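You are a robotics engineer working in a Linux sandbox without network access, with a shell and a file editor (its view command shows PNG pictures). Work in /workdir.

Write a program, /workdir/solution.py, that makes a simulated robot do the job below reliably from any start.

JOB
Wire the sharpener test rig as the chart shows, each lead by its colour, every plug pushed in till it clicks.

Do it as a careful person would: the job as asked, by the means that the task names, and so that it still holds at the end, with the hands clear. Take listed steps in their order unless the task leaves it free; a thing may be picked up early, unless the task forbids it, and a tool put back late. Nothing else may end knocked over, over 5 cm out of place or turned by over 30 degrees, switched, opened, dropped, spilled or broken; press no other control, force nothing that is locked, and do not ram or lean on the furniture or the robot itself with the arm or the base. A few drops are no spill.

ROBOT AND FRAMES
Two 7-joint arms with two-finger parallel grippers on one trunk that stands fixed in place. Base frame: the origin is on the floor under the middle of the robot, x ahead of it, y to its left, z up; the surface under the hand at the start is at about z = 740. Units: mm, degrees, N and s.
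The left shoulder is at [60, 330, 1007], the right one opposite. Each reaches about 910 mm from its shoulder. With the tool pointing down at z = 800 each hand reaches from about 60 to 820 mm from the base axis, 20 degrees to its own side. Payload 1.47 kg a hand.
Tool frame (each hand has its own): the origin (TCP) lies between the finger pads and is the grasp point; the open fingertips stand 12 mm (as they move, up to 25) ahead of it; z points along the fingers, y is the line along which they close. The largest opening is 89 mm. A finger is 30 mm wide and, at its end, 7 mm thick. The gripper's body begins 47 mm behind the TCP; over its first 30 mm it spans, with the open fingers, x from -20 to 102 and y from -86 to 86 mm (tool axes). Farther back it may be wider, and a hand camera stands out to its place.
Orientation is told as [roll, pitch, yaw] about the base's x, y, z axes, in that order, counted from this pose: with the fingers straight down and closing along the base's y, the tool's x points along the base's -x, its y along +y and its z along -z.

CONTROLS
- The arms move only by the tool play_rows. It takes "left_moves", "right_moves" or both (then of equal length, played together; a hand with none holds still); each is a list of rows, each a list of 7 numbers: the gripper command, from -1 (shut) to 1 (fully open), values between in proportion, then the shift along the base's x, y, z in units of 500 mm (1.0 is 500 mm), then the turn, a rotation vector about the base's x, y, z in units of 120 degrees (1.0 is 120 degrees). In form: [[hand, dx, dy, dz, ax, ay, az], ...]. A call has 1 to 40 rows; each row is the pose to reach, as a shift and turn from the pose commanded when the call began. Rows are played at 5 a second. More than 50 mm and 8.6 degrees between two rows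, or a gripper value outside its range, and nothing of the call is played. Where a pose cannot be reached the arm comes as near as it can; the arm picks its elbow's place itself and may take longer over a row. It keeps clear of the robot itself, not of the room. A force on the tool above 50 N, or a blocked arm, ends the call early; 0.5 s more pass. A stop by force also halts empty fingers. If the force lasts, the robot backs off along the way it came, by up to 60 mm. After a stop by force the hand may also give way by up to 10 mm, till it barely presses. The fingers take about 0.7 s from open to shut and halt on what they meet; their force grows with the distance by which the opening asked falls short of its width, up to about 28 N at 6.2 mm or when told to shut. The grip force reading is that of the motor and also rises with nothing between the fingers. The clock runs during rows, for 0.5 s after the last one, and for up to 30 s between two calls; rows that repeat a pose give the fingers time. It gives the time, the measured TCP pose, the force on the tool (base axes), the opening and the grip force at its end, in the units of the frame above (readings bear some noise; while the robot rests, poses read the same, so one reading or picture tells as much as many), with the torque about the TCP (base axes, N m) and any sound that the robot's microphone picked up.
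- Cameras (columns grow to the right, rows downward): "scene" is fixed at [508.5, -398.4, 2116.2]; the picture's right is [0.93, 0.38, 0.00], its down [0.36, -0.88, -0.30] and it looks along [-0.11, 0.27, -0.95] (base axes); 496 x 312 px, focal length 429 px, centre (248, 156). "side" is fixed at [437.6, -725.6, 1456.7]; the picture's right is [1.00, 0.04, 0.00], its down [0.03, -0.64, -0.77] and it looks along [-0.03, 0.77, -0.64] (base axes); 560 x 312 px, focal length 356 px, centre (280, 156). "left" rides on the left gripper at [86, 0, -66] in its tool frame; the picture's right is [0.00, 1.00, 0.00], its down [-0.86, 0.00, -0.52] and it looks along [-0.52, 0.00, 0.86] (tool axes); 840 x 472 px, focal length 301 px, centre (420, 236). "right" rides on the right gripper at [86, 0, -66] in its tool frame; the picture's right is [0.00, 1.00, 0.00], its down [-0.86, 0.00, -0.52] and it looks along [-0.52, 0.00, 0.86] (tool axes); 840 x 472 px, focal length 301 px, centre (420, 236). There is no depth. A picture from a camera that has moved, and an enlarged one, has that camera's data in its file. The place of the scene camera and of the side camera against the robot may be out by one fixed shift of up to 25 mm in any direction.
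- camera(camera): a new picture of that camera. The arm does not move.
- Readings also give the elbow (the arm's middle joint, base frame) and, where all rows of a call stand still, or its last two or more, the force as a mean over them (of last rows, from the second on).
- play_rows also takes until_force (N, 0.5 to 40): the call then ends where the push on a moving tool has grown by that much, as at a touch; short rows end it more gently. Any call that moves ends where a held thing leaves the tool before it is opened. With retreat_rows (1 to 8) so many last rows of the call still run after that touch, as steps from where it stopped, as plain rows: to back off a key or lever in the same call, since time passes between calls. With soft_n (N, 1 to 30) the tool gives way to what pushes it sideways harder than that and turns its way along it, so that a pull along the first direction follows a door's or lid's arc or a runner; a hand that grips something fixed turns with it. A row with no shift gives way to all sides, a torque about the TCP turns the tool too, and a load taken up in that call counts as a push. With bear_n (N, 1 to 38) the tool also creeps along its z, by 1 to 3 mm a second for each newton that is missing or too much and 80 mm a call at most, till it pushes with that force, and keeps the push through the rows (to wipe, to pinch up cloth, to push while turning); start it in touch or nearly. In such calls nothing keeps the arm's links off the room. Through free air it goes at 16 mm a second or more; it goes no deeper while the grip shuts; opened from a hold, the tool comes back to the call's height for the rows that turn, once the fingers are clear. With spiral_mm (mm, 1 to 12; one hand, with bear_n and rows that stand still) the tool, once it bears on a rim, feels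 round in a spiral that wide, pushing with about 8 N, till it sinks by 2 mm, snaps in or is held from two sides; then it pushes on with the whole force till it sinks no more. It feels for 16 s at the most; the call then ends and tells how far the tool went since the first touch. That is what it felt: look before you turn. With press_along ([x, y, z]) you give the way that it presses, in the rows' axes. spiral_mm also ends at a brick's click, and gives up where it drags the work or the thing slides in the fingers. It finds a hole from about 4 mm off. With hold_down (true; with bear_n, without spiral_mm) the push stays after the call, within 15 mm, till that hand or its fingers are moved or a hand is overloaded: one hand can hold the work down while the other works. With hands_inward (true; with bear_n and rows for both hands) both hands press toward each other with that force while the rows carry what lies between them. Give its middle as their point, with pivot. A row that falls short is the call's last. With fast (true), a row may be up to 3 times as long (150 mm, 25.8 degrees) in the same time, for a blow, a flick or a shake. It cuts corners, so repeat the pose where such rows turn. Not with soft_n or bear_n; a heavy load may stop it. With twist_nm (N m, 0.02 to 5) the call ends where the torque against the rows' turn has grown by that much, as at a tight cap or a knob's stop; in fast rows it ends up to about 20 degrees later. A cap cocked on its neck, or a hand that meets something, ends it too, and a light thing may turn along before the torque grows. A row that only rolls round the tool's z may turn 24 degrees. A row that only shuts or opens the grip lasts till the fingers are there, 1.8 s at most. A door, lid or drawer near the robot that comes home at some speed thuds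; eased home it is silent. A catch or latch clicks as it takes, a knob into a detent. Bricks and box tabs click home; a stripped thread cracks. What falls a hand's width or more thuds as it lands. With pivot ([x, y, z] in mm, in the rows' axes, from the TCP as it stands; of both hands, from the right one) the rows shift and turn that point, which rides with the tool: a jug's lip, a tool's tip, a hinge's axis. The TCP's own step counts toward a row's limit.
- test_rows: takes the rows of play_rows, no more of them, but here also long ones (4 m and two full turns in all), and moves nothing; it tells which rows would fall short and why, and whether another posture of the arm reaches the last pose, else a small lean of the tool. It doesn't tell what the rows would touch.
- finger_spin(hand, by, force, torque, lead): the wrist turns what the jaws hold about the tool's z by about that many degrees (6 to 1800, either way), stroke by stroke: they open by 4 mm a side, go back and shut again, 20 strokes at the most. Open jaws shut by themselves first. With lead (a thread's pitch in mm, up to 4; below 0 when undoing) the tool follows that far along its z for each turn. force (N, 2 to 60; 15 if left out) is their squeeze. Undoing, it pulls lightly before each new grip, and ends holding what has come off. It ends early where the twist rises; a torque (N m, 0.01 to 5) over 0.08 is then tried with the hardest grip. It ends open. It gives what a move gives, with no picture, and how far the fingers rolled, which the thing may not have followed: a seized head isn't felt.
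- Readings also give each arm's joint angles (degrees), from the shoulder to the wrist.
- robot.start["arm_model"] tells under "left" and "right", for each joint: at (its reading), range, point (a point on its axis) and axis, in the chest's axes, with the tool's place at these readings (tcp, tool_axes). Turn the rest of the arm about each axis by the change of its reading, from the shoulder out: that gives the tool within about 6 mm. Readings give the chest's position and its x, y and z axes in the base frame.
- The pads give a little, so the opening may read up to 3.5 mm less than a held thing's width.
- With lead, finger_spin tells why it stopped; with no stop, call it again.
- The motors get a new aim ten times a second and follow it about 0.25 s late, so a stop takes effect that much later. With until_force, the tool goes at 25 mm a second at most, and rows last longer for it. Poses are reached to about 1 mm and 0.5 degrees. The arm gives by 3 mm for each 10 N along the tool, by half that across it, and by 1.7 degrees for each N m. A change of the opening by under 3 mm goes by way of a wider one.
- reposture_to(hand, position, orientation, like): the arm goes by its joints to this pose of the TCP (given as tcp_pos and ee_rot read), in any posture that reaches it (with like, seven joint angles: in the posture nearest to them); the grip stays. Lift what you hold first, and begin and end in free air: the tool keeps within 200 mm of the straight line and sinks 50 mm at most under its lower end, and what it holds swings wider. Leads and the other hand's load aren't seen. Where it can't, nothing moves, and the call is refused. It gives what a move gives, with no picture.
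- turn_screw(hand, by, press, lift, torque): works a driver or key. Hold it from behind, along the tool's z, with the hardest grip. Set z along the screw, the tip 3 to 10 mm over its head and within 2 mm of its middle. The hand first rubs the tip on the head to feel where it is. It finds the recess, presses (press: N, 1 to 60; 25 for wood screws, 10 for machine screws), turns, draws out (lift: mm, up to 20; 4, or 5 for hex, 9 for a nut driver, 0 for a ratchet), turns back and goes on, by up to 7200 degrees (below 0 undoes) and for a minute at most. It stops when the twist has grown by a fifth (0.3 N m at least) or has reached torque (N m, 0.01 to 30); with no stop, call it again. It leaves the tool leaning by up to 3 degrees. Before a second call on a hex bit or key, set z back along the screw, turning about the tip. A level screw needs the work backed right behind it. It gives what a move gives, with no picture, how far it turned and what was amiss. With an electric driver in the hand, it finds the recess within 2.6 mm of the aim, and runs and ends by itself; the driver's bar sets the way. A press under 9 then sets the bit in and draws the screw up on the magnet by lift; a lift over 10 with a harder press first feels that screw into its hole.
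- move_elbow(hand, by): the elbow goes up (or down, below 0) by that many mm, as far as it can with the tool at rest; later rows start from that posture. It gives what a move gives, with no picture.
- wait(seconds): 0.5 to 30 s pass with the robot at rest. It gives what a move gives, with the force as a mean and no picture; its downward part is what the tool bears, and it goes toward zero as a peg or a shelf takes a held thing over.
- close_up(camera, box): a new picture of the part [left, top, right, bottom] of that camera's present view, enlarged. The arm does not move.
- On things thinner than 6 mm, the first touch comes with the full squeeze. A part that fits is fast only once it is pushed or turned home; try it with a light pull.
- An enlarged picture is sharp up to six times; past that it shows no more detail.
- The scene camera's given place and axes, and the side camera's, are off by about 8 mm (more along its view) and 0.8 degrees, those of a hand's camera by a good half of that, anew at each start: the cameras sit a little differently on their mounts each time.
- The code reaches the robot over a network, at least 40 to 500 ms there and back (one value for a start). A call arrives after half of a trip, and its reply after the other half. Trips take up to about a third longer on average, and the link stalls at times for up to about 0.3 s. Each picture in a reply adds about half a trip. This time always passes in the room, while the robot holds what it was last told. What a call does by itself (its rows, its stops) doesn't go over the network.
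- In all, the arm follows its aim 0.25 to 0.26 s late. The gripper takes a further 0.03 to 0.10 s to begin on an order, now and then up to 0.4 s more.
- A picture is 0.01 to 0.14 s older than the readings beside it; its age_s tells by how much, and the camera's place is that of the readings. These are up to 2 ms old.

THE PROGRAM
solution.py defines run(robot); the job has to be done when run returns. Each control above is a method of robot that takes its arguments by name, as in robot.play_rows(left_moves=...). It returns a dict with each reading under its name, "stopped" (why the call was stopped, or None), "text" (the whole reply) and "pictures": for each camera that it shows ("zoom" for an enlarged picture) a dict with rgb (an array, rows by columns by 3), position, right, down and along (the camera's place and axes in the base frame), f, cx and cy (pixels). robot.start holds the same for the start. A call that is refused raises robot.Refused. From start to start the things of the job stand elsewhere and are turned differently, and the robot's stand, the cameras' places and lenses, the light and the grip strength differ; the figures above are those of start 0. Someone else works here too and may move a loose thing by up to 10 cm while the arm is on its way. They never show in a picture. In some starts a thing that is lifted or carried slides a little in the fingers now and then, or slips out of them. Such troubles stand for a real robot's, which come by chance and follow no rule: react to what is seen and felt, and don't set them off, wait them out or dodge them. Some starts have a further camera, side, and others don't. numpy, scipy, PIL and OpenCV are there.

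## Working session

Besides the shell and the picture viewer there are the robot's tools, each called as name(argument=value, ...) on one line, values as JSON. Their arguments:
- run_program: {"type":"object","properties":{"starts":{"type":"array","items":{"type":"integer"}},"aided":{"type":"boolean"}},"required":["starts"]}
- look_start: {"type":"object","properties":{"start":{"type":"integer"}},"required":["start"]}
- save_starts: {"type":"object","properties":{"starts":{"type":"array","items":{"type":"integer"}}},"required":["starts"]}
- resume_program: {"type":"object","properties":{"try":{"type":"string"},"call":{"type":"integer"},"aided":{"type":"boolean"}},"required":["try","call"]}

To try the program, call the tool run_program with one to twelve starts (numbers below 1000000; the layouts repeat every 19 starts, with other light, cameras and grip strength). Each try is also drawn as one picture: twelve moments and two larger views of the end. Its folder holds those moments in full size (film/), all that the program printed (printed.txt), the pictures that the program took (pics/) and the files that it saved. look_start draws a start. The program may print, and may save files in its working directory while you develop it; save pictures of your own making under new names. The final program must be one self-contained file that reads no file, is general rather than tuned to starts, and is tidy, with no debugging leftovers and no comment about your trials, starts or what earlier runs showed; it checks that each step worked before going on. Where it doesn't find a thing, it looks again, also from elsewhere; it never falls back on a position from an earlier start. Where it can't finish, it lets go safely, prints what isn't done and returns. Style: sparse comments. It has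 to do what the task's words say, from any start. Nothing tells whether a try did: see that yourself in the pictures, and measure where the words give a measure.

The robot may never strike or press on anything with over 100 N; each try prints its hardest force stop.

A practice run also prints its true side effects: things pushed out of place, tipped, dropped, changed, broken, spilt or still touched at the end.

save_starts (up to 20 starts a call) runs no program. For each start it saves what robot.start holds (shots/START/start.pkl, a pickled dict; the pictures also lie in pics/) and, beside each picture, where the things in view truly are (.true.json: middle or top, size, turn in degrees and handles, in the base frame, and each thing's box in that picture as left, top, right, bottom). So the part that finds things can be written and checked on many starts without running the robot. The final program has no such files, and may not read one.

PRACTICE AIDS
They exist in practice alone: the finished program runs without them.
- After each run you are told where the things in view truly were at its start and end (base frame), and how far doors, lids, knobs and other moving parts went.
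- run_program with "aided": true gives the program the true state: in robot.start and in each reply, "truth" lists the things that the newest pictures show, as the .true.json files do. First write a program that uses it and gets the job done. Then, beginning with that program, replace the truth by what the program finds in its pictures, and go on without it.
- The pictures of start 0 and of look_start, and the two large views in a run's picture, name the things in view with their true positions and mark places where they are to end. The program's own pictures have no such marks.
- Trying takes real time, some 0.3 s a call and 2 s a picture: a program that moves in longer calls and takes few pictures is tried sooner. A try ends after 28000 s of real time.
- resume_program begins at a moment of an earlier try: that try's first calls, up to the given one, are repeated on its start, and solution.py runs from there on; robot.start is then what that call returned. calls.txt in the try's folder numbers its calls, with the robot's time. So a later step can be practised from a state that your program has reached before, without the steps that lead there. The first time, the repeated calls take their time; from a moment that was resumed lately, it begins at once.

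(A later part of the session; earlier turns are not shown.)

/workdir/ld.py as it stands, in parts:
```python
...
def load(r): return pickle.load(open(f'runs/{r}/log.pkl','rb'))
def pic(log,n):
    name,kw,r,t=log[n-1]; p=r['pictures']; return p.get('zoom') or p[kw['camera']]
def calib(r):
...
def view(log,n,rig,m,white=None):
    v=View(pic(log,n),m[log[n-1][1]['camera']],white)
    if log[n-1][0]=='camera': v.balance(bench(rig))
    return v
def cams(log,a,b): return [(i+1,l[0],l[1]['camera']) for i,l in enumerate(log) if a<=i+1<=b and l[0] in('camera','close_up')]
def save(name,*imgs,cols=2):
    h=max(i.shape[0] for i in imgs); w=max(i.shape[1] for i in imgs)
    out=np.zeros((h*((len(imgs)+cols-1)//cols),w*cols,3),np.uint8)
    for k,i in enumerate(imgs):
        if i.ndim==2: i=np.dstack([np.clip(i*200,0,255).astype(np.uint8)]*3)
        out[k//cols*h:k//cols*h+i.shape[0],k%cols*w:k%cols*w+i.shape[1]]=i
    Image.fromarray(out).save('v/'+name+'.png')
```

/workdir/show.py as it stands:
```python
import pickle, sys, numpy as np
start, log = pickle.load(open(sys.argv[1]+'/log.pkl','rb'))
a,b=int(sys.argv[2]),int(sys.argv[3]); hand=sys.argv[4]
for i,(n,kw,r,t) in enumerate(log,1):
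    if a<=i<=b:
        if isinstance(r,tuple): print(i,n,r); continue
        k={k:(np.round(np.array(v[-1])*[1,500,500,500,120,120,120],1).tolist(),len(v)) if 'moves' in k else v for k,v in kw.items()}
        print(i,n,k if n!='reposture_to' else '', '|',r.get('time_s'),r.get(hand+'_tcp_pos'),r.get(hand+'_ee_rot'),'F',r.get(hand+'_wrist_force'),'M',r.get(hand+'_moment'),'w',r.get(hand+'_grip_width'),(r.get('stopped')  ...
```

View /workdir/v/a.png

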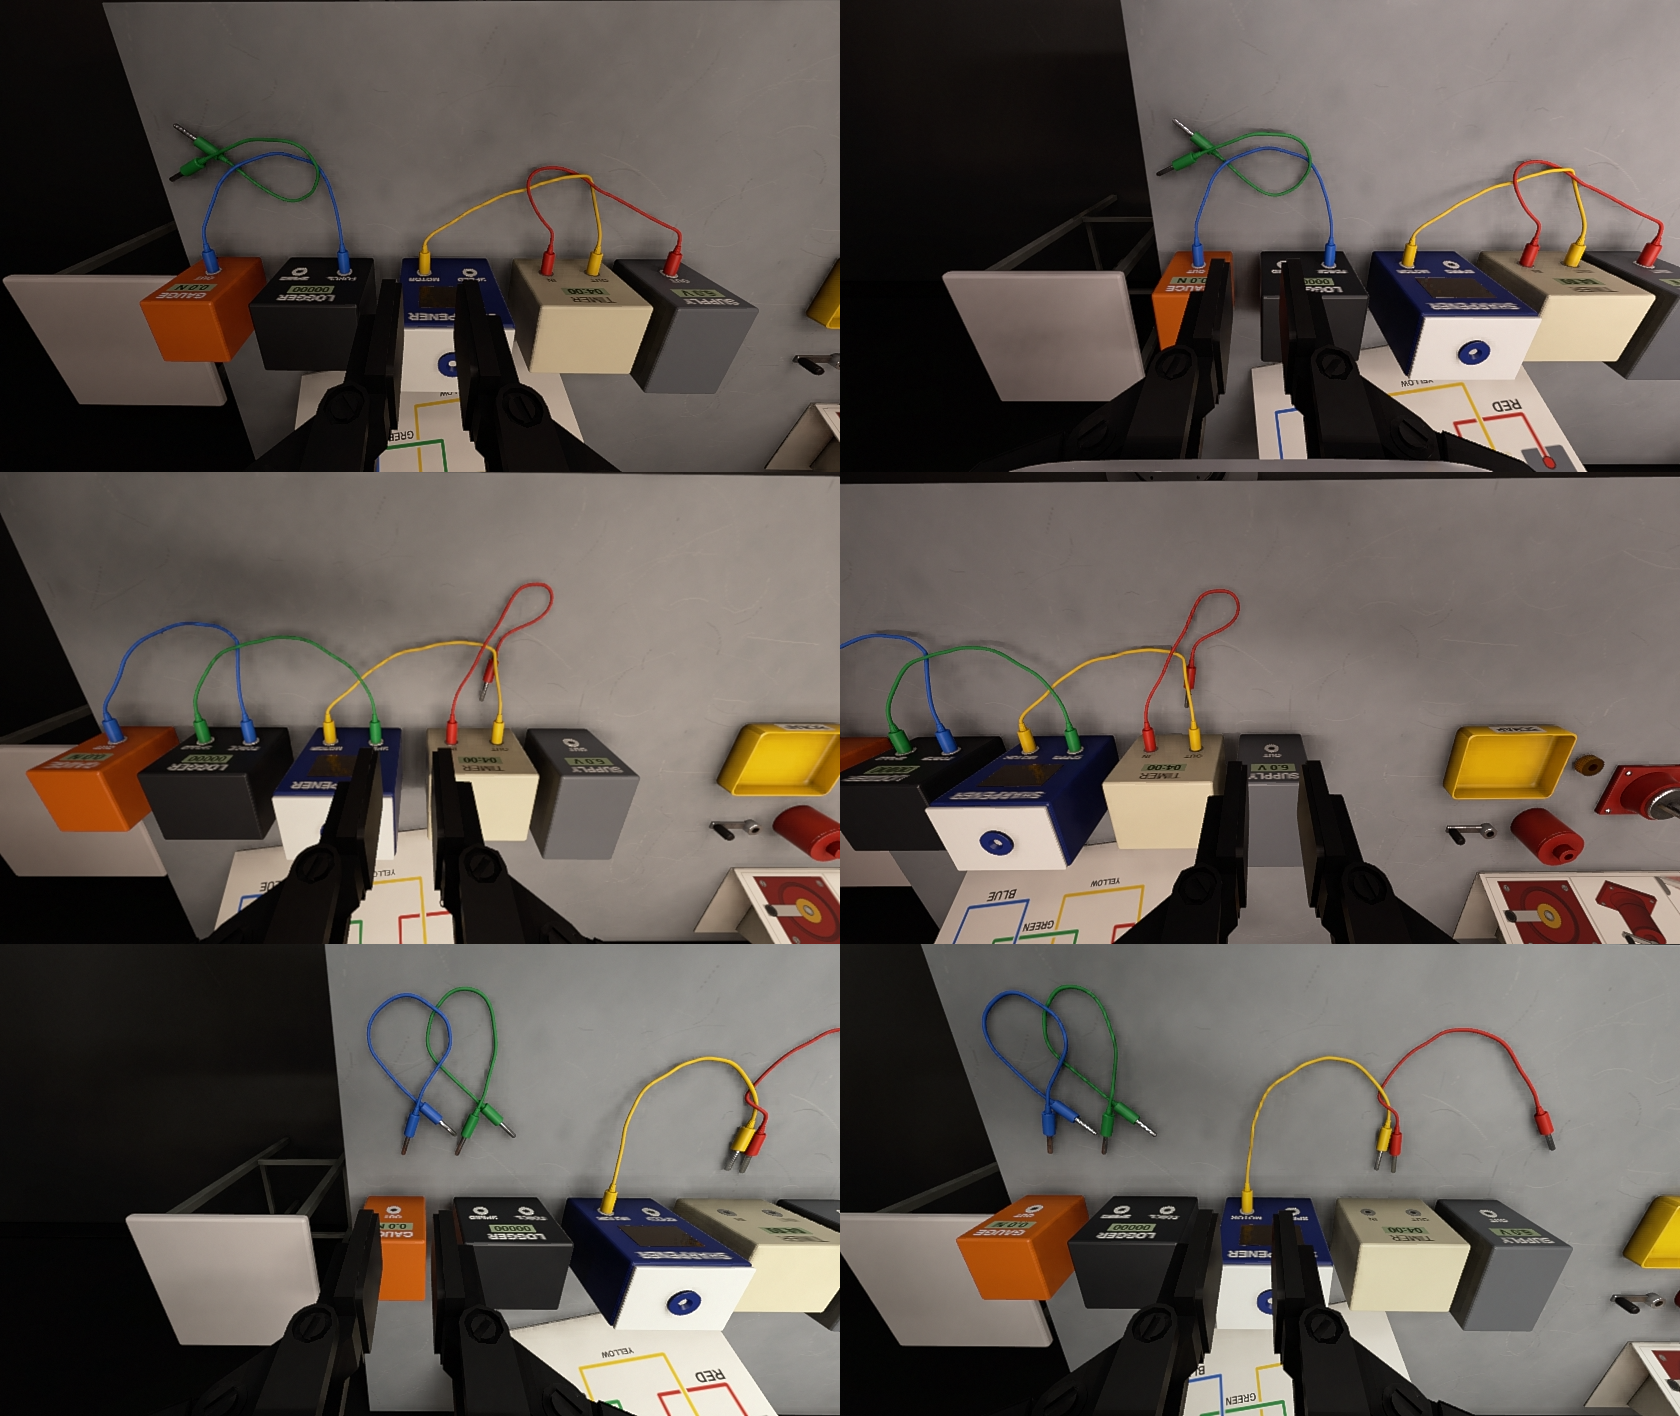

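```bash
cd /workdir && python3 show.py runs/013_start22 122 141 left | cut -c1-260; python3 show.py runs/013_start20 147 155 right | cut -c1-260;  python3 show.py runs/013_start23 218 226 right | cut -c1-260; ls runs/013_start22/film
```

```text
122 play_rows {'left_moves': ([-0.6, 1.2, 0.1, -20.0, 0.1, -0.1, 0.2], 6), 'until_force': 5} | 224.4 [454.0, -70.5, 768.7] [-0.1, -14.0, 16.0] F [0.0, -0.3, 0.2] M [0.02, 0.0, 0.03] w 19.8  
123 play_rows {'left_moves': ([-1.0, 0.0, 0.0, 0.0, 0.0, 0.0, 0.0], 1)} | 225.6 [453.9, -70.5, 768.6] [-0.1, -14.0, 16.0] F [-0.5, -0.3, 0.1] M [-0.01, 0.01, 0.01] w 14.3  
124 play_rows {'left_moves': ([-1.0, 51.3, 250.0, 36.9, 0.1, 0.0, -15.9], 18), 'until_force': 7} | 233.3 [453.0, 20.4, 831.8] [-0.6, -14.2, 9.5] F [2.0, -4.1, -0.9] M [-0.09, -0.04, 0.09] w 14.3 stopped in row 9 (le 
125 play_rows {'left_moves': ([-1.0, -0.2, 57.9, -31.9, 0.5, 0.3, 0.1], 7), 'until_force': 7} | 235.0 [453.9, 24.7, 832.7] [-0.3, -14.4, 9.6] F [2.9, -6.6, -1.5] M [-0.13, -0.13, 0.1] w 14.3 stopped in row 2 (le 
126 play_rows {'left_moves': ([-1.0, 0.0, 0.0, -62.8, 0.3, 0.0, 0.1], 13), 'until_force': 4} | 238.0 [455.2, 25.0, 790.5] [0.6, -14.2, 9.3] F [2.9, -2.3, 1.6] M [-0.03, -0.16, -0.01] w 14.3 stopped in row 11 (l 
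127 play_rows {'left_moves': ([-0.6, 0.0, 0.0, 0.0, 0.0, 0.0, 0.0], 1)} | 240.0 [456.0, 24.2, 791.8] [0.1, -14.6, 9.5] F [1.3, -2.9, 0.8] M [-0.06, 0.01, 0.03] w 19.7  
128 play_rows {'left_moves': ([-0.6, 0.0, -0.0, 208.2, -0.1, -0.0, -0.0], 6)} | 242.8 [471.8, 28.3, 887.2] [-0.1, -15.8, 10.5] F [12.7, -7.1, -14.3] M [-0.23, -0.44, 0.02] w 14.4 stopped in row 6 (le 
129 play_rows {'left_moves': ([-0.6, 0.0, 0.0, 112.8, 0.1, 0.0, 0.0], 4)} | 244.8 [479.2, 27.2, 892.5] [-1.4, -16.3, 11.5] F [10.4, -9.0, -14.9] M [-0.34, -0.38, 0.0] w 20.8 stopped in row 3 (le 
130 reposture_to  | 246.1 [495.6, 36.6, 905.2] [-4.1, -17.8, 14.3] F [11.5, -16.5, -27.4] M [-0.38, -0.61, 0.15] w 14.2 stopped (left hand): 
131 reposture_to  | 247.4 [503.7, 30.0, 908.0] [-1.2, -13.9, 13.5] F [8.6, -9.0, -24.9] M [-0.38, -0.47, 0.09] w 12.3 stopped (left hand): 
132 camera {'camera': 'left'} | None None None F None M None w None  
133 play_rows {'left_moves': ([-0.6, 0.0, 0.0, 92.0, 1.1, 0.3, 0.3], 4)} | 249.1 [500.7, 30.1, 906.3] [-0.8, -14.1, 13.8] F [9.1, -11.5, -23.3] M [-0.45, -0.44, 0.08] w 18.7 stopped in row 3 (le 
134 reposture_to  | 250.3 [502.8, 40.9, 901.8] [-1.0, -13.1, 13.5] F [6.4, -15.1, -18.3] M [-0.25, -0.38, 0.16] w 12.7 stopped (left hand): 
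135 reposture_to  | 251.6 [505.5, 43.9, 901.6] [-2.5, -13.0, 14.1] F [6.8, -16.0, -18.2] M [-0.31, -0.32, 0.19] w 10.9 stopped (left hand): 
136 camera {'camera': 'left'} | None None None F None M None w None  
137 play_rows {'left_moves': ([-0.6, 0.0, -0.0, 98.4, 2.4, 0.6, 0.6], 4)} | 253.6 [502.0, 39.7, 901.7] [-1.8, -13.1, 14.4] F [8.7, -16.3, -21.4] M [-0.42, -0.45, 0.19] w 17.8 stopped in row 3 (le 
138 reposture_to  | 254.9 [505.5, 47.1, 899.6] [-3.6, -12.3, 16.8] F [6.8, -17.2, -18.4] M [-0.28, -0.38, 0.23] w 13.7 stopped (left hand): 
139 reposture_to  | 256.2 [505.8, 58.3, 902.4] [-4.1, -11.3, 18.8] F [-3.2, -3.4, 0.1] M [0.33, -0.28, 0.03] w 15.1 stopped (left hand): 
140 reposture_to  | 260.0 [509.5, 61.5, 903.0] [-4.1, -11.4, 19.3] F [-0.1, -1.2, 0.4] M [0.0, -0.02, 0.0] w 14.5  
141 camera {'camera': 'right'} | None None None F None M None w None  
147 play_rows {'right_moves': ([-0.6, 0.5, -1.2, -21.6, -0.1, 0.0, 0.2], 6), 'until_force': 5} | 311.3 [456.0, -273.5, 768.2] [0.1, -14.0, -26.5] F [0.0, 0.3, 0.9] M [0.06, -0.01, -0.02] w 19.9 stopped in row 6 (ri 
148 play_rows {'right_moves': ([-1.0, 0.0, 0.0, 0.0, 0.0, 0.0, 0.0], 1)} | 312.5 [456.0, -273.6, 768.2] [0.1, -14.0, -26.5] F [-1.1, 0.1, 0.2] M [-0.01, -0.02, 0.0] w 14.0  
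149 play_rows {'right_moves': ([-1.0, 50.3, 252.6, 37.8, -0.1, 0.0, 26.5], 17), 'until_force': 7} | 320.5 [458.4, -173.7, 830.1] [-0.4, -14.2, -15.9] F [3.1, -3.3, -1.7] M [-0.08, -0.08, -0.01] w 14.0 stopped in row 9 (ri 
150 play_rows {'right_moves': ([-1.0, -4.5, 72.8, -30.8, 0.4, 0.1, 0.1], 7), 'until_force': 7} | 322.5 [458.4, -171.7, 831.1] [-0.1, -14.5, -15.9] F [4.5, -5.3, -0.9] M [-0.11, -0.12, 0.03] w 14.0 stopped in row 2 (ri 
151 play_rows {'right_moves': ([-1.0, 0.0, 0.0, -61.8, 0.1, -0.0, 0.0], 13), 'until_force': 4} | 325.8 [460.3, -172.1, 786.3] [0.1, -14.6, -15.7] F [1.9, -2.1, 0.5] M [-0.03, -0.11, 0.01] w 14.0 stopped in row 12 (r 
152 play_rows {'right_moves': ([-0.6, 0.0, 0.0, 0.0, 0.0, 0.0, 0.0], 1)} | 327.1 [460.3, -172.1, 786.0] [0.0, -14.7, -15.7] F [1.6, -1.9, 0.7] M [-0.04, -0.08, 0.01] w 19.7  
153 play_rows {'right_moves': ([-0.6, 0.0, 0.0, 214.0, 0.0, 0.0, 0.0], 6)} | 329.0 [461.1, -183.7, 894.9] [-1.3, -15.5, -16.9] F [-0.1, 0.2, 0.2] M [-0.11, -0.07, -0.02] w 19.7 stopped in row 6 (ri 
154 play_rows {'right_moves': ([-0.6, 0.0, 0.0, 105.1, 1.2, -0.4, 0.3], 4)} | 330.7 [460.5, -186.0, 998.8] [0.3, -15.0, -17.0] F [-0.6, 0.3, -0.5] M [0.03, -0.02, 0.02] w 19.7  
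155 reposture_to  | 333.6 [451.4, -229.2, 1059.3] [0.0, 7.9, 0.0] F [0.6, 0.0, 0.4] M [-0.04, 0.02, -0.02] w 19.7  
218 play_rows {'right_moves': ([-0.6, -0.0, 0.8, -21.5, -0.2, -0.1, -0.3], 6), 'until_force': 5} | 419.1 [479.9, 79.8, 768.1] [0.0, -14.1, 12.0] F [0.5, -0.5, 1.4] M [0.02, 0.04, 0.03] w 19.6  
219 play_rows {'right_moves': ([-1.0, 0.0, 0.0, 0.0, 0.0, 0.0, 0.0], 1)} | 420.1 [480.1, 79.9, 768.1] [0.0, -14.1, 12.0] F [0.1, -0.6, 1.7] M [-0.03, 0.01, 0.01] w 13.8  
220 play_rows {'right_moves': ([-1.0, 26.3, -325.7, 37.6, -0.0, 0.1, -11.9], 21), 'until_force': 7} | 422.5 [459.0, 74.4, 772.2] [0.0, -14.3, 12.1] F [1.3, -0.1, -0.7] M [0.06, 0.03, -0.03] w 13.8 stopped in row 2 (ri 
221 play_rows {'right_moves': ([-1.0, -5.3, -217.3, 28.1, -0.1, 0.3, -0.0], 15), 'until_force': 7} | 426.1 [462.3, 73.5, 827.9] [-0.2, -14.0, 11.9] F [2.2, 0.4, -2.9] M [-0.01, 0.01, 0.0] w 13.4 stopped in row 4 (ri 
222 play_rows {'right_moves': ([-1.0, 0.0, 0.0, -57.6, 0.2, 0.0, 0.0], 12), 'until_force': 4} | 429.1 [461.3, 74.7, 771.6] [-0.2, -14.0, 11.9] F [1.0, -0.1, -0.1] M [0.02, 0.0, 0.01] w 13.4  
223 play_rows {'right_moves': ([-0.6, 0.0, 0.0, 0.0, 0.0, 0.0, 0.0], 1)} | 430.1 [461.2, 74.7, 770.9] [-0.2, -14.0, 11.9] F [-0.1, 0.4, 0.2] M [-0.01, 0.02, -0.03] w 19.7  
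224 play_rows {'right_moves': ([-0.6, 0.0, -0.0, 229.1, 0.2, 0.0, 0.0], 7)} | 432.0 [467.1, 68.6, 916.7] [-1.1, -14.8, 10.9] F [-3.5, 1.8, 0.0] M [-0.15, -0.29, -0.07] w 23.8 stopped in row 7 (ri 
225 play_rows {'right_moves': ([-0.6, 0.0, 0.0, 83.3, 1.0, 0.2, 0.3], 3)} | 433.7 [473.7, 62.8, 998.5] [-0.1, -14.6, 10.5] F [-0.6, 0.1, -0.4] M [-0.03, -0.02, 0.03] w 20.3  
226 reposture_to  | 437.2 [450.0, 29.8, 1059.3] [0.1, 8.0, 0.3] F [0.7, 0.2, 0.5] M [0.02, 0.0, -0.03] w 20.3  
00_0s.png
01_27s.png
02_57s.png
03_85s.png
04_115s.png
05_149s.png
06_214s.png
07_272s.png
08_342s.png
09_425s.png
10_528s.png
11_623s.png
```

View /workdir/runs/013_start22/film.png

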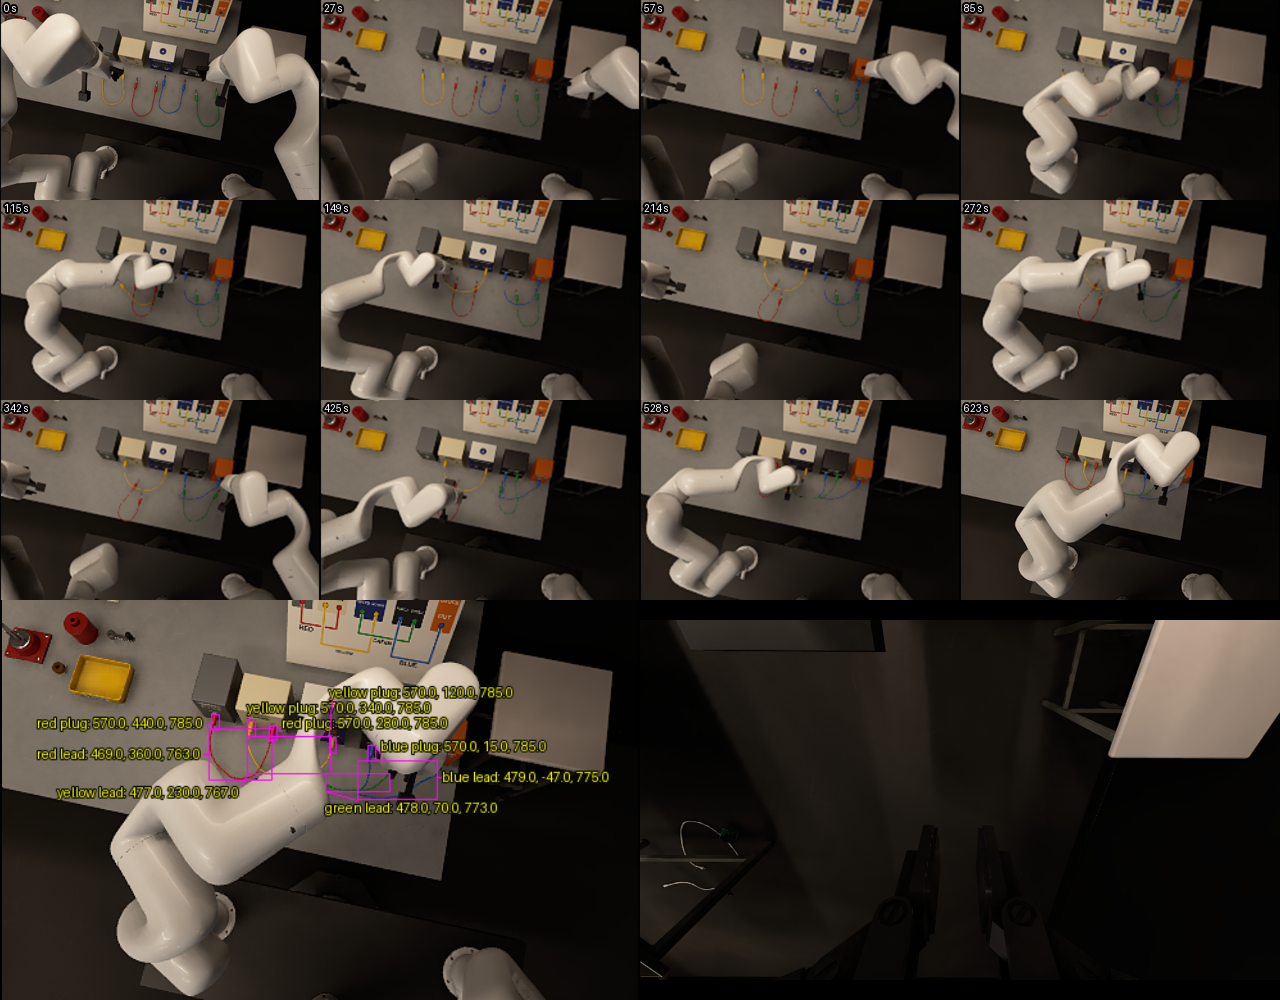

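```bash
cd /workdir && cat > t23.py <<'EOF'
exec(open('ld.py').read())
ims=[]
for r,ns in (('013_start22',(120,132)),('013_start20',(145,111)),('013_start23',(216,258))):
    s,log=load(r); rig,m=calib(r)
    for n in ns:
        c=cams(log,n-3,n+2); n=min(c,key=lambda x:abs(x[0]-n))[0]; print(n)
        ims.append(view(log,n,rig,m).rgb)
save('a',*ims)
EOF
python3 t23.py
```

```text
120
132
145
109
216
258
```

View /workdir/v/a.png

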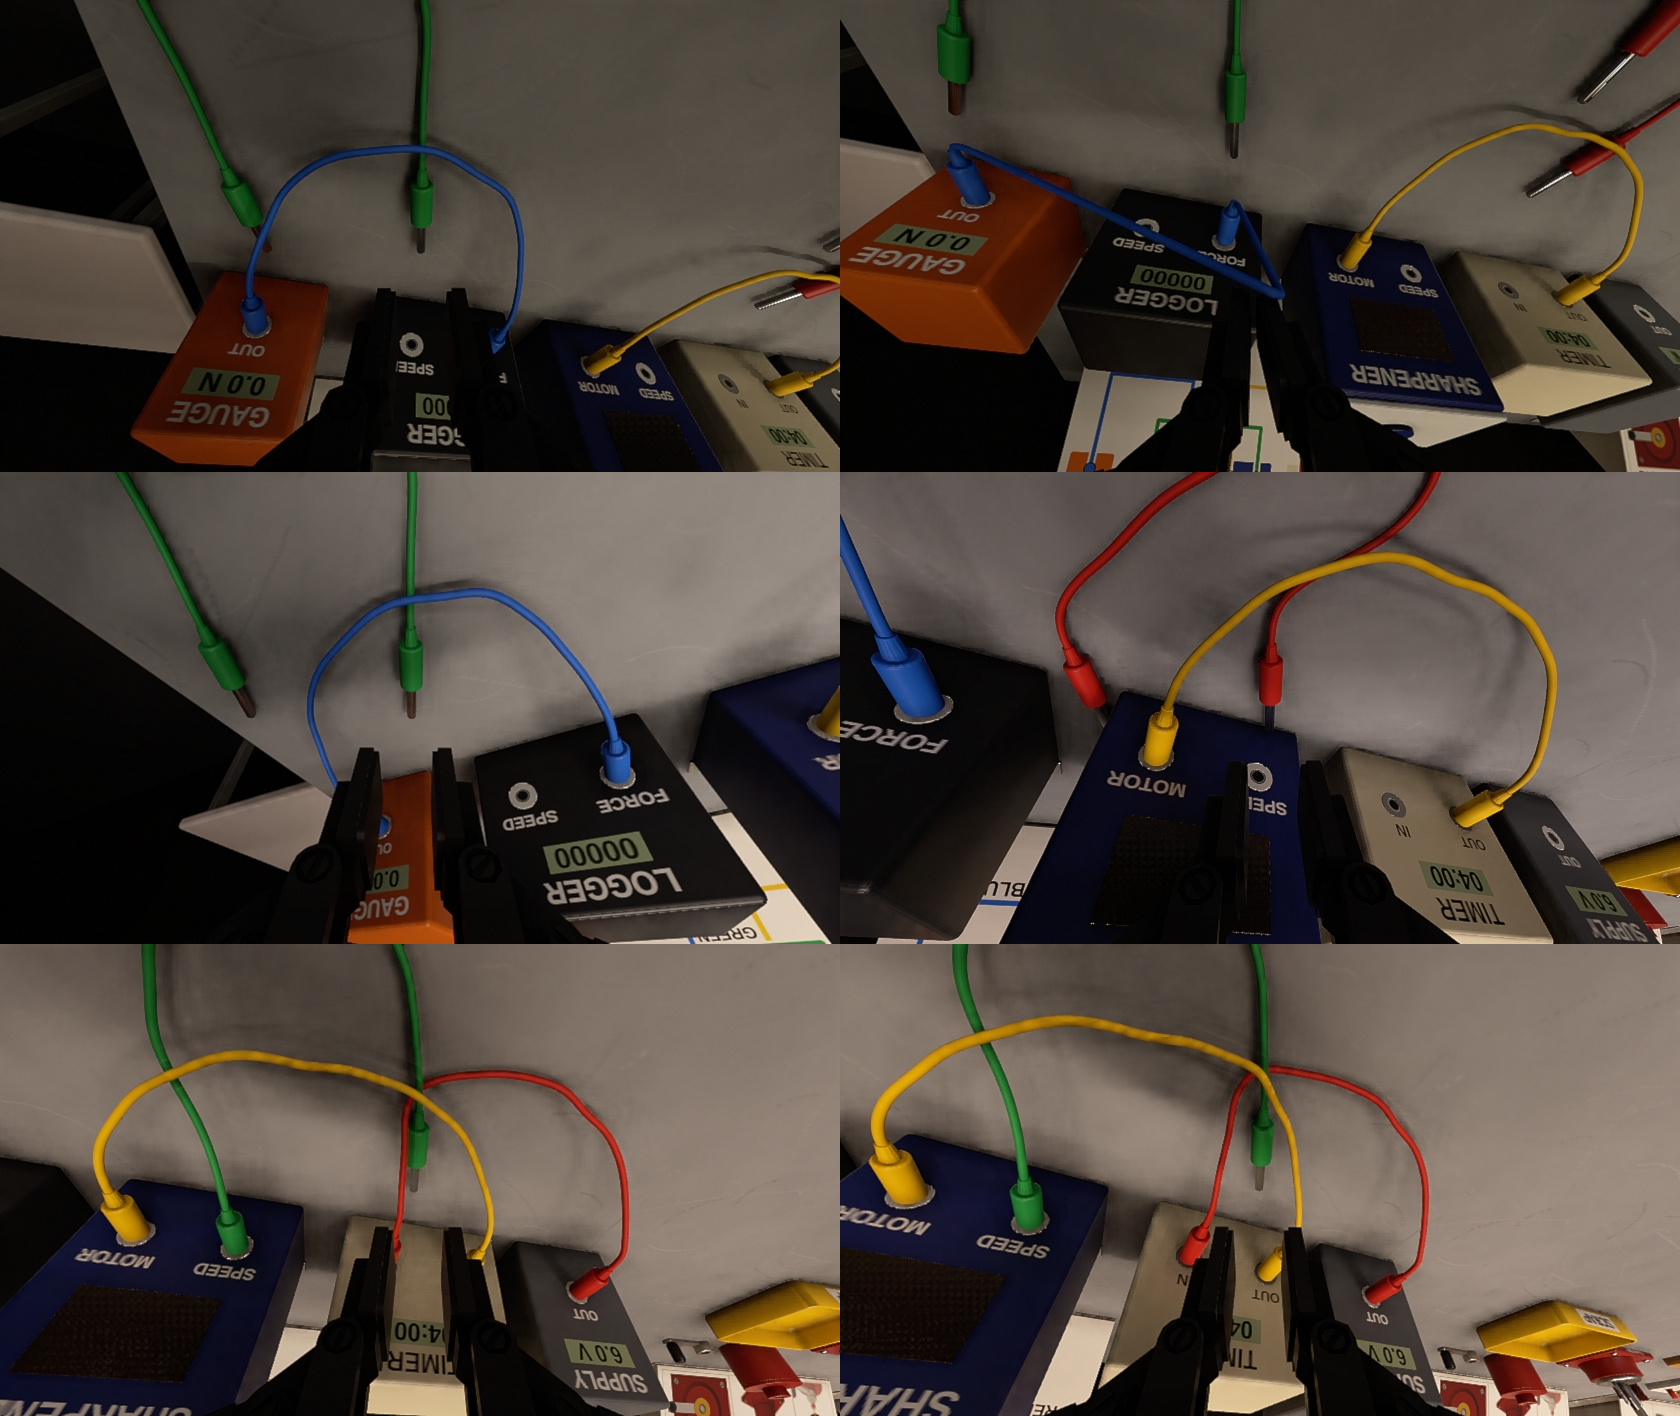

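```bash
cd /workdir && for a in "19 125 130 left" "19 143 147 left" "23 91 100 left" "23 114 118 right" "20 172 175 right" "20 243 246 right"; do set -- $a; python3 show.py runs/013_start$1 $2 $3 $4 | sed 's/_moves//; s/play_rows//' | cut -c1-230; echo; done; grep -h "^---" runs/013_start20/printed.txt | cut -c1-140;  grep -h "^---" runs/013_start22/printed.txt | cut -c1-140
```

```text
125 close_up {'camera': 'left', 'box': [301, 249, 551, 389]} | None None None F None M None w None  
126  {'left': ([-1.0, 27.8, -1.4, -1.1, 0.1, -0.2, -0.2], 13), 'until_force': 6} | 255.7 [479.4, -136.0, 806.6] [0.0, -14.0, -0.2] F [-0.5, 0.3, -0.6] M [0.0, 0.07, 0.01] w 14.2 stopped in row 13 (l 
127  {'left': ([-1.0, 31.4, -0.0, 0.0, 0.0, 0.0, 0.0], 8), 'until_force': np.float64(29.499708122286375)} | 258.0 [503.9, -135.4, 805.2] [0.4, -13.2, -0.2] F [-11.1, 5.3, 1.4] M [0.12, 0.31, 0.22] w 13.7  
128  {'left': ([-1.0, 8.0, -0.0, 0.0, 0.0, 0.0, 0.0], 2), 'until_force': np.float64(18.894844568265032)} | 259.2 [504.7, -135.6, 805.4] [0.8, -12.8, -0.2] F [-25.6, 12.9, 7.4] M [0.25, 0.29, 0.38] w 13.7  
129  {'left': ([-1.0, 10.0, -0.0, 0.0, 0.0, 0.0, 0.0], 3), 'until_force': np.float64(5.0)} | 260.5 [504.8, -135.6, 805.6] [0.9, -12.5, -0.2] F [-0.1, 0.5, -1.3] M [-0.01, 0.05, 0.07] w 13.7 stopped in row 2 (le 
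130  {'left': ([-1.0, -0.0, 0.0, -0.0, 0.0, 0.0, 0.0], 1)} | 261.5 [504.8, -135.6, 805.5] [0.9, -12.5, -0.2] F [-0.2, -0.4, -0.2] M [-0.01, 0.06, 0.08] w 13.7  

143  {'left': ([-1.0, 0.0, 0.0, 0.0, 0.0, 0.0, 0.0], 1)} | 280.9 [495.2, -134.4, 809.3] [-0.1, -14.0, 0.4] F [0.0, -0.9, -0.4] M [-0.02, 0.02, 0.01] w 13.3  
144  {'left': ([-1.0, 13.8, -0.0, 0.0, 0.0, 0.0, 0.0], 4), 'until_force': np.float64(30.0)} | 282.4 [498.7, -136.1, 807.2] [0.5, -12.7, 0.0] F [-19.3, 6.2, 6.9] M [0.14, 0.41, 0.16] w 14.2  
145  {'left': ([-1.0, 8.0, -0.0, 0.0, 0.0, 0.0, 0.0], 2), 'until_force': np.float64(10.693972111335238)} | 283.6 [505.0, -135.8, 806.0] [0.8, -12.5, -0.1] F [-20.4, 8.1, 5.7] M [0.2, 0.46, 0.12] w 14.2  snap
146  {'left': ([-1.0, -8.2, 0.0, -0.0, 0.0, 0.0, 0.0], 2)} | 284.8 [504.7, -135.5, 806.0] [0.2, -13.1, 0.1] F [-4.9, 0.1, -0.5] M [0.02, 0.36, 0.01] w 13.4  
147  {'left': ([-0.6, 0.0, 0.0, 0.0, 0.0, 0.0, 0.0], 1)} | 286.4 [504.8, -135.3, 806.1] [0.2, -12.9, 0.0] F [-0.3, 0.6, -0.5] M [0.02, -0.01, 0.03] w 19.6  

91 close_up {'camera': 'left', 'box': [298, 248, 547, 388]} | None None None F None M None w None  
92  {'left': ([-1.0, 27.8, 0.3, 2.0, 0.1, -1.9, -0.2], 13), 'until_force': 6} | 180.0 [528.1, -187.1, 808.1] [0.2, -15.6, -0.4] F [-0.4, -0.9, 0.2] M [-0.01, 0.06, -0.07] w 13.8 stopped in row 13 (l 
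93  {'left': ([-1.0, -18.0, 1.3, -1.5, -0.2, -0.2, 0.4], 3)} | 181.3 [509.7, -184.5, 807.2] [-0.1, -16.0, 0.2] F [0.1, 1.0, 0.3] M [-0.02, -0.01, 0.0] w 13.8  
94 close_up {'camera': 'left', 'box': [298, 248, 547, 388]} | None None None F None M None w None  
95  {'left': ([-1.0, 24.8, -1.2, -0.7, 0.1, -0.2, -0.1], 11), 'until_force': 6} | 184.4 [526.7, -185.8, 805.7] [-0.2, -15.9, 0.1] F [-0.5, -1.2, 0.2] M [-0.02, 0.07, -0.07] w 13.8 stopped in row 11 (l 
96  {'left': ([-1.0, 0.0, 0.0, 0.0, 0.0, 0.0, 0.0], 5), 'bear_n': 9, 'spiral_mm': 6, 'press_along': [0.9999985354290821, 0.0017114729594294024, 0.0]} | 193.6 [534.2, -184.3, 809.3] [-0.8, -15.7, 0.4] F [0.4, -1.4, 0.1] M [-0.02, -
97  {'left': ([-1.0, 28.3, 0.0, 0.0, 0.0, 0.0, 0.0], 8), 'until_force': np.float64(30.0)} | 195.8 [546.4, -185.6, 805.6] [-0.1, -13.9, 0.2] F [-21.8, 8.7, 5.3] M [0.17, 0.47, 0.28] w 14.0  
98  {'left': ([-1.0, 8.0, 0.0, 0.0, 0.0, 0.0, 0.0], 2), 'until_force': np.float64(8.214921742393045)} | 196.8 [554.6, -185.5, 805.9] [-0.1, -13.7, 0.1] F [-23.2, 10.2, 5.2] M [0.19, 0.61, 0.23] w 14.0  
99  {'left': ([-1.0, 10.0, 0.0, 0.0, 0.0, 0.0, 0.0], 3), 'until_force': np.float64(6.817491002231474)} | 197.8 [554.7, -185.6, 806.1] [0.1, -13.3, 0.1] F [-3.1, 2.9, 2.5] M [0.04, 0.11, -0.01] w 14.0 stopped in row 2 (le 
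100  {'left': ([-1.0, -1.2, -0.0, -0.0, 0.0, 0.0, 0.0], 1)} | 198.7 [554.7, -185.5, 806.1] [0.0, -13.4, 0.1] F [1.5, -1.1, 0.4] M [0.01, 0.17, 0.01] w 14.0  

114  {'right': ([-1.0, 0.0, 0.0, 0.0, 0.0, 0.0, 0.0], 1)} | 220.7 [545.7, -185.0, 807.5] [0.3, -13.8, 0.9] F [0.0, 0.2, 0.1] M [0.04, -0.02, 0.0] w 14.0  
115  {'right': ([-1.0, 13.5, 0.0, 0.0, 0.0, 0.0, 0.0], 4), 'until_force': np.float64(30.0)} | 222.1 [548.6, -184.8, 807.3] [-0.4, -12.5, 0.9] F [-21.8, -5.8, 6.4] M [-0.13, 0.44, -0.18] w 14.0  snap
116  {'right': ([-1.0, -8.7, -0.0, -0.0, 0.0, 0.0, 0.0], 2)} | 223.1 [548.4, -185.1, 807.1] [0.1, -13.3, 0.8] F [-4.9, -1.1, 0.1] M [0.02, 0.24, -0.11] w 14.0  
117  {'right': ([-0.6, 0.0, 0.0, 0.0, 0.0, 0.0, 0.0], 1)} | 224.5 [548.4, -185.1, 807.3] [0.1, -13.2, 0.7] F [0.5, 0.3, 0.5] M [-0.01, 0.0, 0.02] w 19.6  
118  {'right': ([-0.6, 0.0, 0.0, 192.7, -0.1, -0.0, -0.0], 6)} | 226.3 [551.9, -186.4, 1001.4] [-0.1, -13.8, 0.9] F [0.5, 0.1, -0.4] M [0.01, 0.03, 0.0] w 19.6  

172  {'right': ([-1.0, 15.5, 0.0, 0.0, 0.0, 0.0, 0.0], 4), 'until_force': np.float64(30.0)} | 372.8 [549.8, -185.0, 806.2] [-0.6, -12.5, 0.5] F [-19.9, -5.3, 6.7] M [-0.16, 0.37, -0.18] w 13.3  
173  {'right': ([-1.0, 8.0, 0.0, 0.0, 0.0, 0.0, 0.0], 2), 'until_force': np.float64(10.098041952226623)} | 374.5 [554.9, -185.2, 804.7] [-0.6, -12.3, 0.5] F [-0.8, 0.1, 1.2] M [0.04, 0.01, -0.04] w 13.3 stopped in row 2 (ri 
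174  {'right': ([-1.0, 10.0, 0.0, 0.0, 0.0, 0.0, 0.0], 3), 'until_force': np.float64(29.20003702462804)} | 375.9 [555.2, -184.9, 804.9] [-1.0, -11.5, 0.5] F [-22.4, -5.6, 9.1] M [-0.17, 0.19, -0.25] w 13.3  
175  {'right': ([-1.0, -9.0, -0.0, -0.0, 0.0, 0.0, 0.0], 2)} | 377.2 [555.0, -185.1, 804.6] [-0.6, -12.0, 0.5] F [-2.7, 1.0, -0.7] M [-0.03, 0.16, -0.1] w 13.3  

243  {'right': ([-1.0, 9.0, 0.0, 0.0, 0.0, 0.0, 0.0], 3), 'until_force': np.float64(29.10036976107429)} | 513.1 [551.1, -185.5, 805.7] [-0.1, -13.0, 0.6] F [-20.3, -1.8, 7.2] M [-0.09, 0.29, -0.14] w 13.8  
244  {'right': ([-1.0, 8.0, 0.0, 0.0, 0.0, 0.0, 0.0], 2), 'until_force': np.float64(9.699335928054701)} | 514.8 [554.9, -185.4, 804.0] [-0.1, -12.8, 0.4] F [-1.4, 2.7, -0.6] M [0.05, 0.18, 0.0] w 13.8 stopped in row 2 (ri 
245  {'right': ([-1.0, 10.0, 0.0, 0.0, 0.0, 0.0, 0.0], 3), 'until_force': np.float64(28.600998284511533)} | 516.2 [554.9, -185.3, 804.0] [-0.3, -12.8, 0.6] F [-22.3, -0.3, 3.7] M [0.03, 0.3, -0.13] w 13.8  
246  {'right': ([-1.0, -8.9, -0.0, -0.0, 0.0, 0.0, 0.0], 2)} | 517.5 [554.8, -185.4, 803.9] [-0.1, -13.2, 0.5] F [-1.7, 3.5, 0.4] M [0.03, 0.3, 0.02] w 13.8  

--- 33s #19 home [] out {} 2 views
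--- 65s #37 home [4] out {4: 0.5} 2 views
--- 104s #56 home [1, 4] out {1: 0.5, 4: 1.4} 2 views
--- 140s #75 home [1, 4, 7] out {1: 0.1, 4: 1.0, 7: 1.5} 2 views
--- 203s #104 home [1, 4, 5, 7] out {1: -0.2, 4: 0.9, 5: 1.5, 7: 1.5} 4 views
--- 263s #126 home [1, 4, 5, 7] out {1: 0.3, 4: 0.9, 5: 1.5, 7: 1.4} 4 views
--- 300s #141 home [1, 4, 5, 7] out {1: -0.0, 4: 0.3, 5: 1.0, 7: 1.2} 2 views
--- 349s #163 home [1, 4, 7] out {1: 0.3, 4: 1.0, 5: 4.9, 7: 1.6} 4 views
--- 386s #181 home [1, 4, 7] out {1: -0.1, 4: 0.3, 5: 0.6, 7: 1.0} 2 views
--- 419s #199 home [1, 4, 6, 7] out {1: -0.2, 4: 0.4, 5: 0.6, 6: 0.7, 7: 1.4} 2 views
--- 463s #217 home [1, 3, 4, 6, 7] out {1: 0.4, 3: 0.7, 4: 0.9, 5: 1.0, 6: 0.9, 7: 1.6} 2 views
--- 501s #235 home [1, 2, 3, 4, 6, 7] out {1: 0.1, 2: -0.1, 3: 0.6, 4: 0.7, 5: 0.8, 6: 0.8, 7: 1.3} 2 views
--- 539s #257 home [1, 2, 3, 4, 6, 7] out {1: 0.6, 2: -0.0, 3: 0.9, 4: 1.0, 5: 1.5, 6: 1.3, 7: 1.5} 4 views
--- 583s #280 home [1, 2, 3, 4, 6, 7] out {1: 0.7, 2: -0.0, 3: 1.1, 4: 1.1, 5: 1.3, 6: 1.3, 7: 1.5} 4 views
--- 650s #312 home [1, 2, 3, 4, 5, 6, 7] out {1: 0.8, 2: 0.1, 3: 1.1, 4: 1.1, 5: 1.6, 6: 1.4, 7: 1.5} 8 views
--- 30s #19 home [] out {} 2 views
--- 62s #37 home [7] out {7: 0.8} 2 views
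--- 96s #56 home [5, 7] out {5: 0.9, 7: 1.3} 2 views
--- 126s #74 home [4, 5, 7] out {4: 0.0, 5: 0.0, 7: 0.4} 2 views
--- 172s #100 home [1, 4, 5, 7] out {1: -0.8, 4: 0.5, 5: 0.7, 7: 1.0} 4 views
--- 208s #115 home [1, 4, 5, 7] out {1: -1.2, 4: 0.1, 5: 0.4, 7: 1.1} 2 views
--- 260s #144 home [1, 4, 5, 7] out {1: 2.1, 4: -0.6, 5: 2.4, 7: -0.8} 4 views
--- 307s #164 home [1, 4, 7] out {1: -0.7, 4: 0.4, 5: 4.6, 7: 1.3} 4 views
--- 337s #181 home [1, 4, 7] out {1: -1.6, 4: -0.2, 5: 0.4, 7: 1.1} 2 views
--- 376s #199 home [1, 4, 6, 7] out {1: -1.4, 4: -0.0, 5: 0.6, 6: 1.2, 7: 1.1} 2 views
--- 413s #221 home [1, 4, 5, 6, 7] out {1: -0.9, 4: 0.1, 5: 0.4, 6: 0.6, 7: 1.1} 4 views
--- 468s #244 home [1, 2, 4, 5, 6, 7] out {1: -0.7, 2: -0.8, 4: 0.1, 5: 0.4, 6: 0.7, 7: 1.2} 4 views
--- 501s #259 home [1, 2, 4, 5, 6, 7] out {1: -1.7, 2: -1.3, 4: -0.3, 5: 0.2, 6: 0.8, 7: 1.0} 2 views
--- 553s #283 home [1, 2, 3, 4, 5, 6, 7] out {1: -0.8, 2: -0.8, 3: 0.1, 4: 0.4, 5: 0.5, 6: 0.7, 7: 1.1} 4 views
--- 590s #299 home [1, 2, 3, 4, 5, 6, 7] out {1: -0.7, 2: -0.7, 3: 0.1, 4: 0.3, 5: 0.4, 6: 0.5, 7: 1.2} 2 views
--- 623s #317 home [0, 1, 2, 3, 4, 5, 6, 7] out {0: -0.5, 1: -0.8, 2: -0.8, 3: 0.1, 4: 0.4, 5: 0.6, 6: 0.6, 7: 1.3} 2 views
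```

```bash
cd /workdir && cp -r src src_v2 && cat > mkcases.py <<'EOF'
# collects look cycles and in-hand close-ups of runs into cases/<run>.pkl
exec(open('ld.py').read())
import re,os
os.makedirs('cases',exist_ok=True)
CH=('red','yellow','red','green','yellow','blue','green','blue')
for r in sys.argv[1:]:
    start,log=load(r); rig,m=calib(r); looks=[]; held=[]; sock=None
    f=f'runs/{r}/trace.txt' if os.path.exists(f'runs/{r}/trace.txt') else f'runs/{r}/printed.txt'
    for l in open(f):
        a=re.match(r'--- \d+s #(\d+) home .*? out (\{.*\}) (\d+) views',l)
        if a:
            n=int(a[1]); c=[x for x in cams(log,15,n) if x[1]=='camera'][-int(a[3]):][:4]
            looks.append((n,eval(a[2]),[(pic(log,i),h) for i,_,h in c]))
        a=re.search(r'approach \[Move\(\d+ (\w+) s(\d)',l)
        if a: sock=int(a[2]); hand=a[1]
        a=re.match(r'\d+s #(\d+) held_plug',l)
        if a:
            n=int(a[1]); w=[x for x in cams(log,15,n) if x[1]=='camera'][-1][0]
            rd=next(x[2] for x in log[n-2::-1] if isinstance(x[2],dict) and f'{hand}_tcp_pos' in x[2])
            held.append((n,CH[sock],hand,pic(log,n),view(log,w,rig,m).white,{k:v for k,v in rd.items() if k!='pictures'}))
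    if r=='013_start25': looks=looks[::4]
    pickle.dump((rig.sockets,m,looks,held),open(f'cases/{r}.pkl','wb')); print(r,len(looks),len(held))
EOF
python3 mkcases.py 013_start19 013_start20 013_start21 013_start22 013_start23 013_start24 & python3 mkcases.py 013_start25 013_start26 013_start27 013_start28 013_start29 013_start30; wait; du -sh cases runs; df -h . | tail -1
```

```text
013_start19 10 6
013_start20 15 8
013_start21 9 11
013_start22 16 9
013_start23 16 11
013_start24 12 9
013_start25 10 37
013_start26 12 10
013_start27 11 9
013_start28 20 18
013_start29 14 10
013_start30 19 14
643M	cases
2.3G	runs
/dev/vda        252G  4.5G   77G   6% /
```

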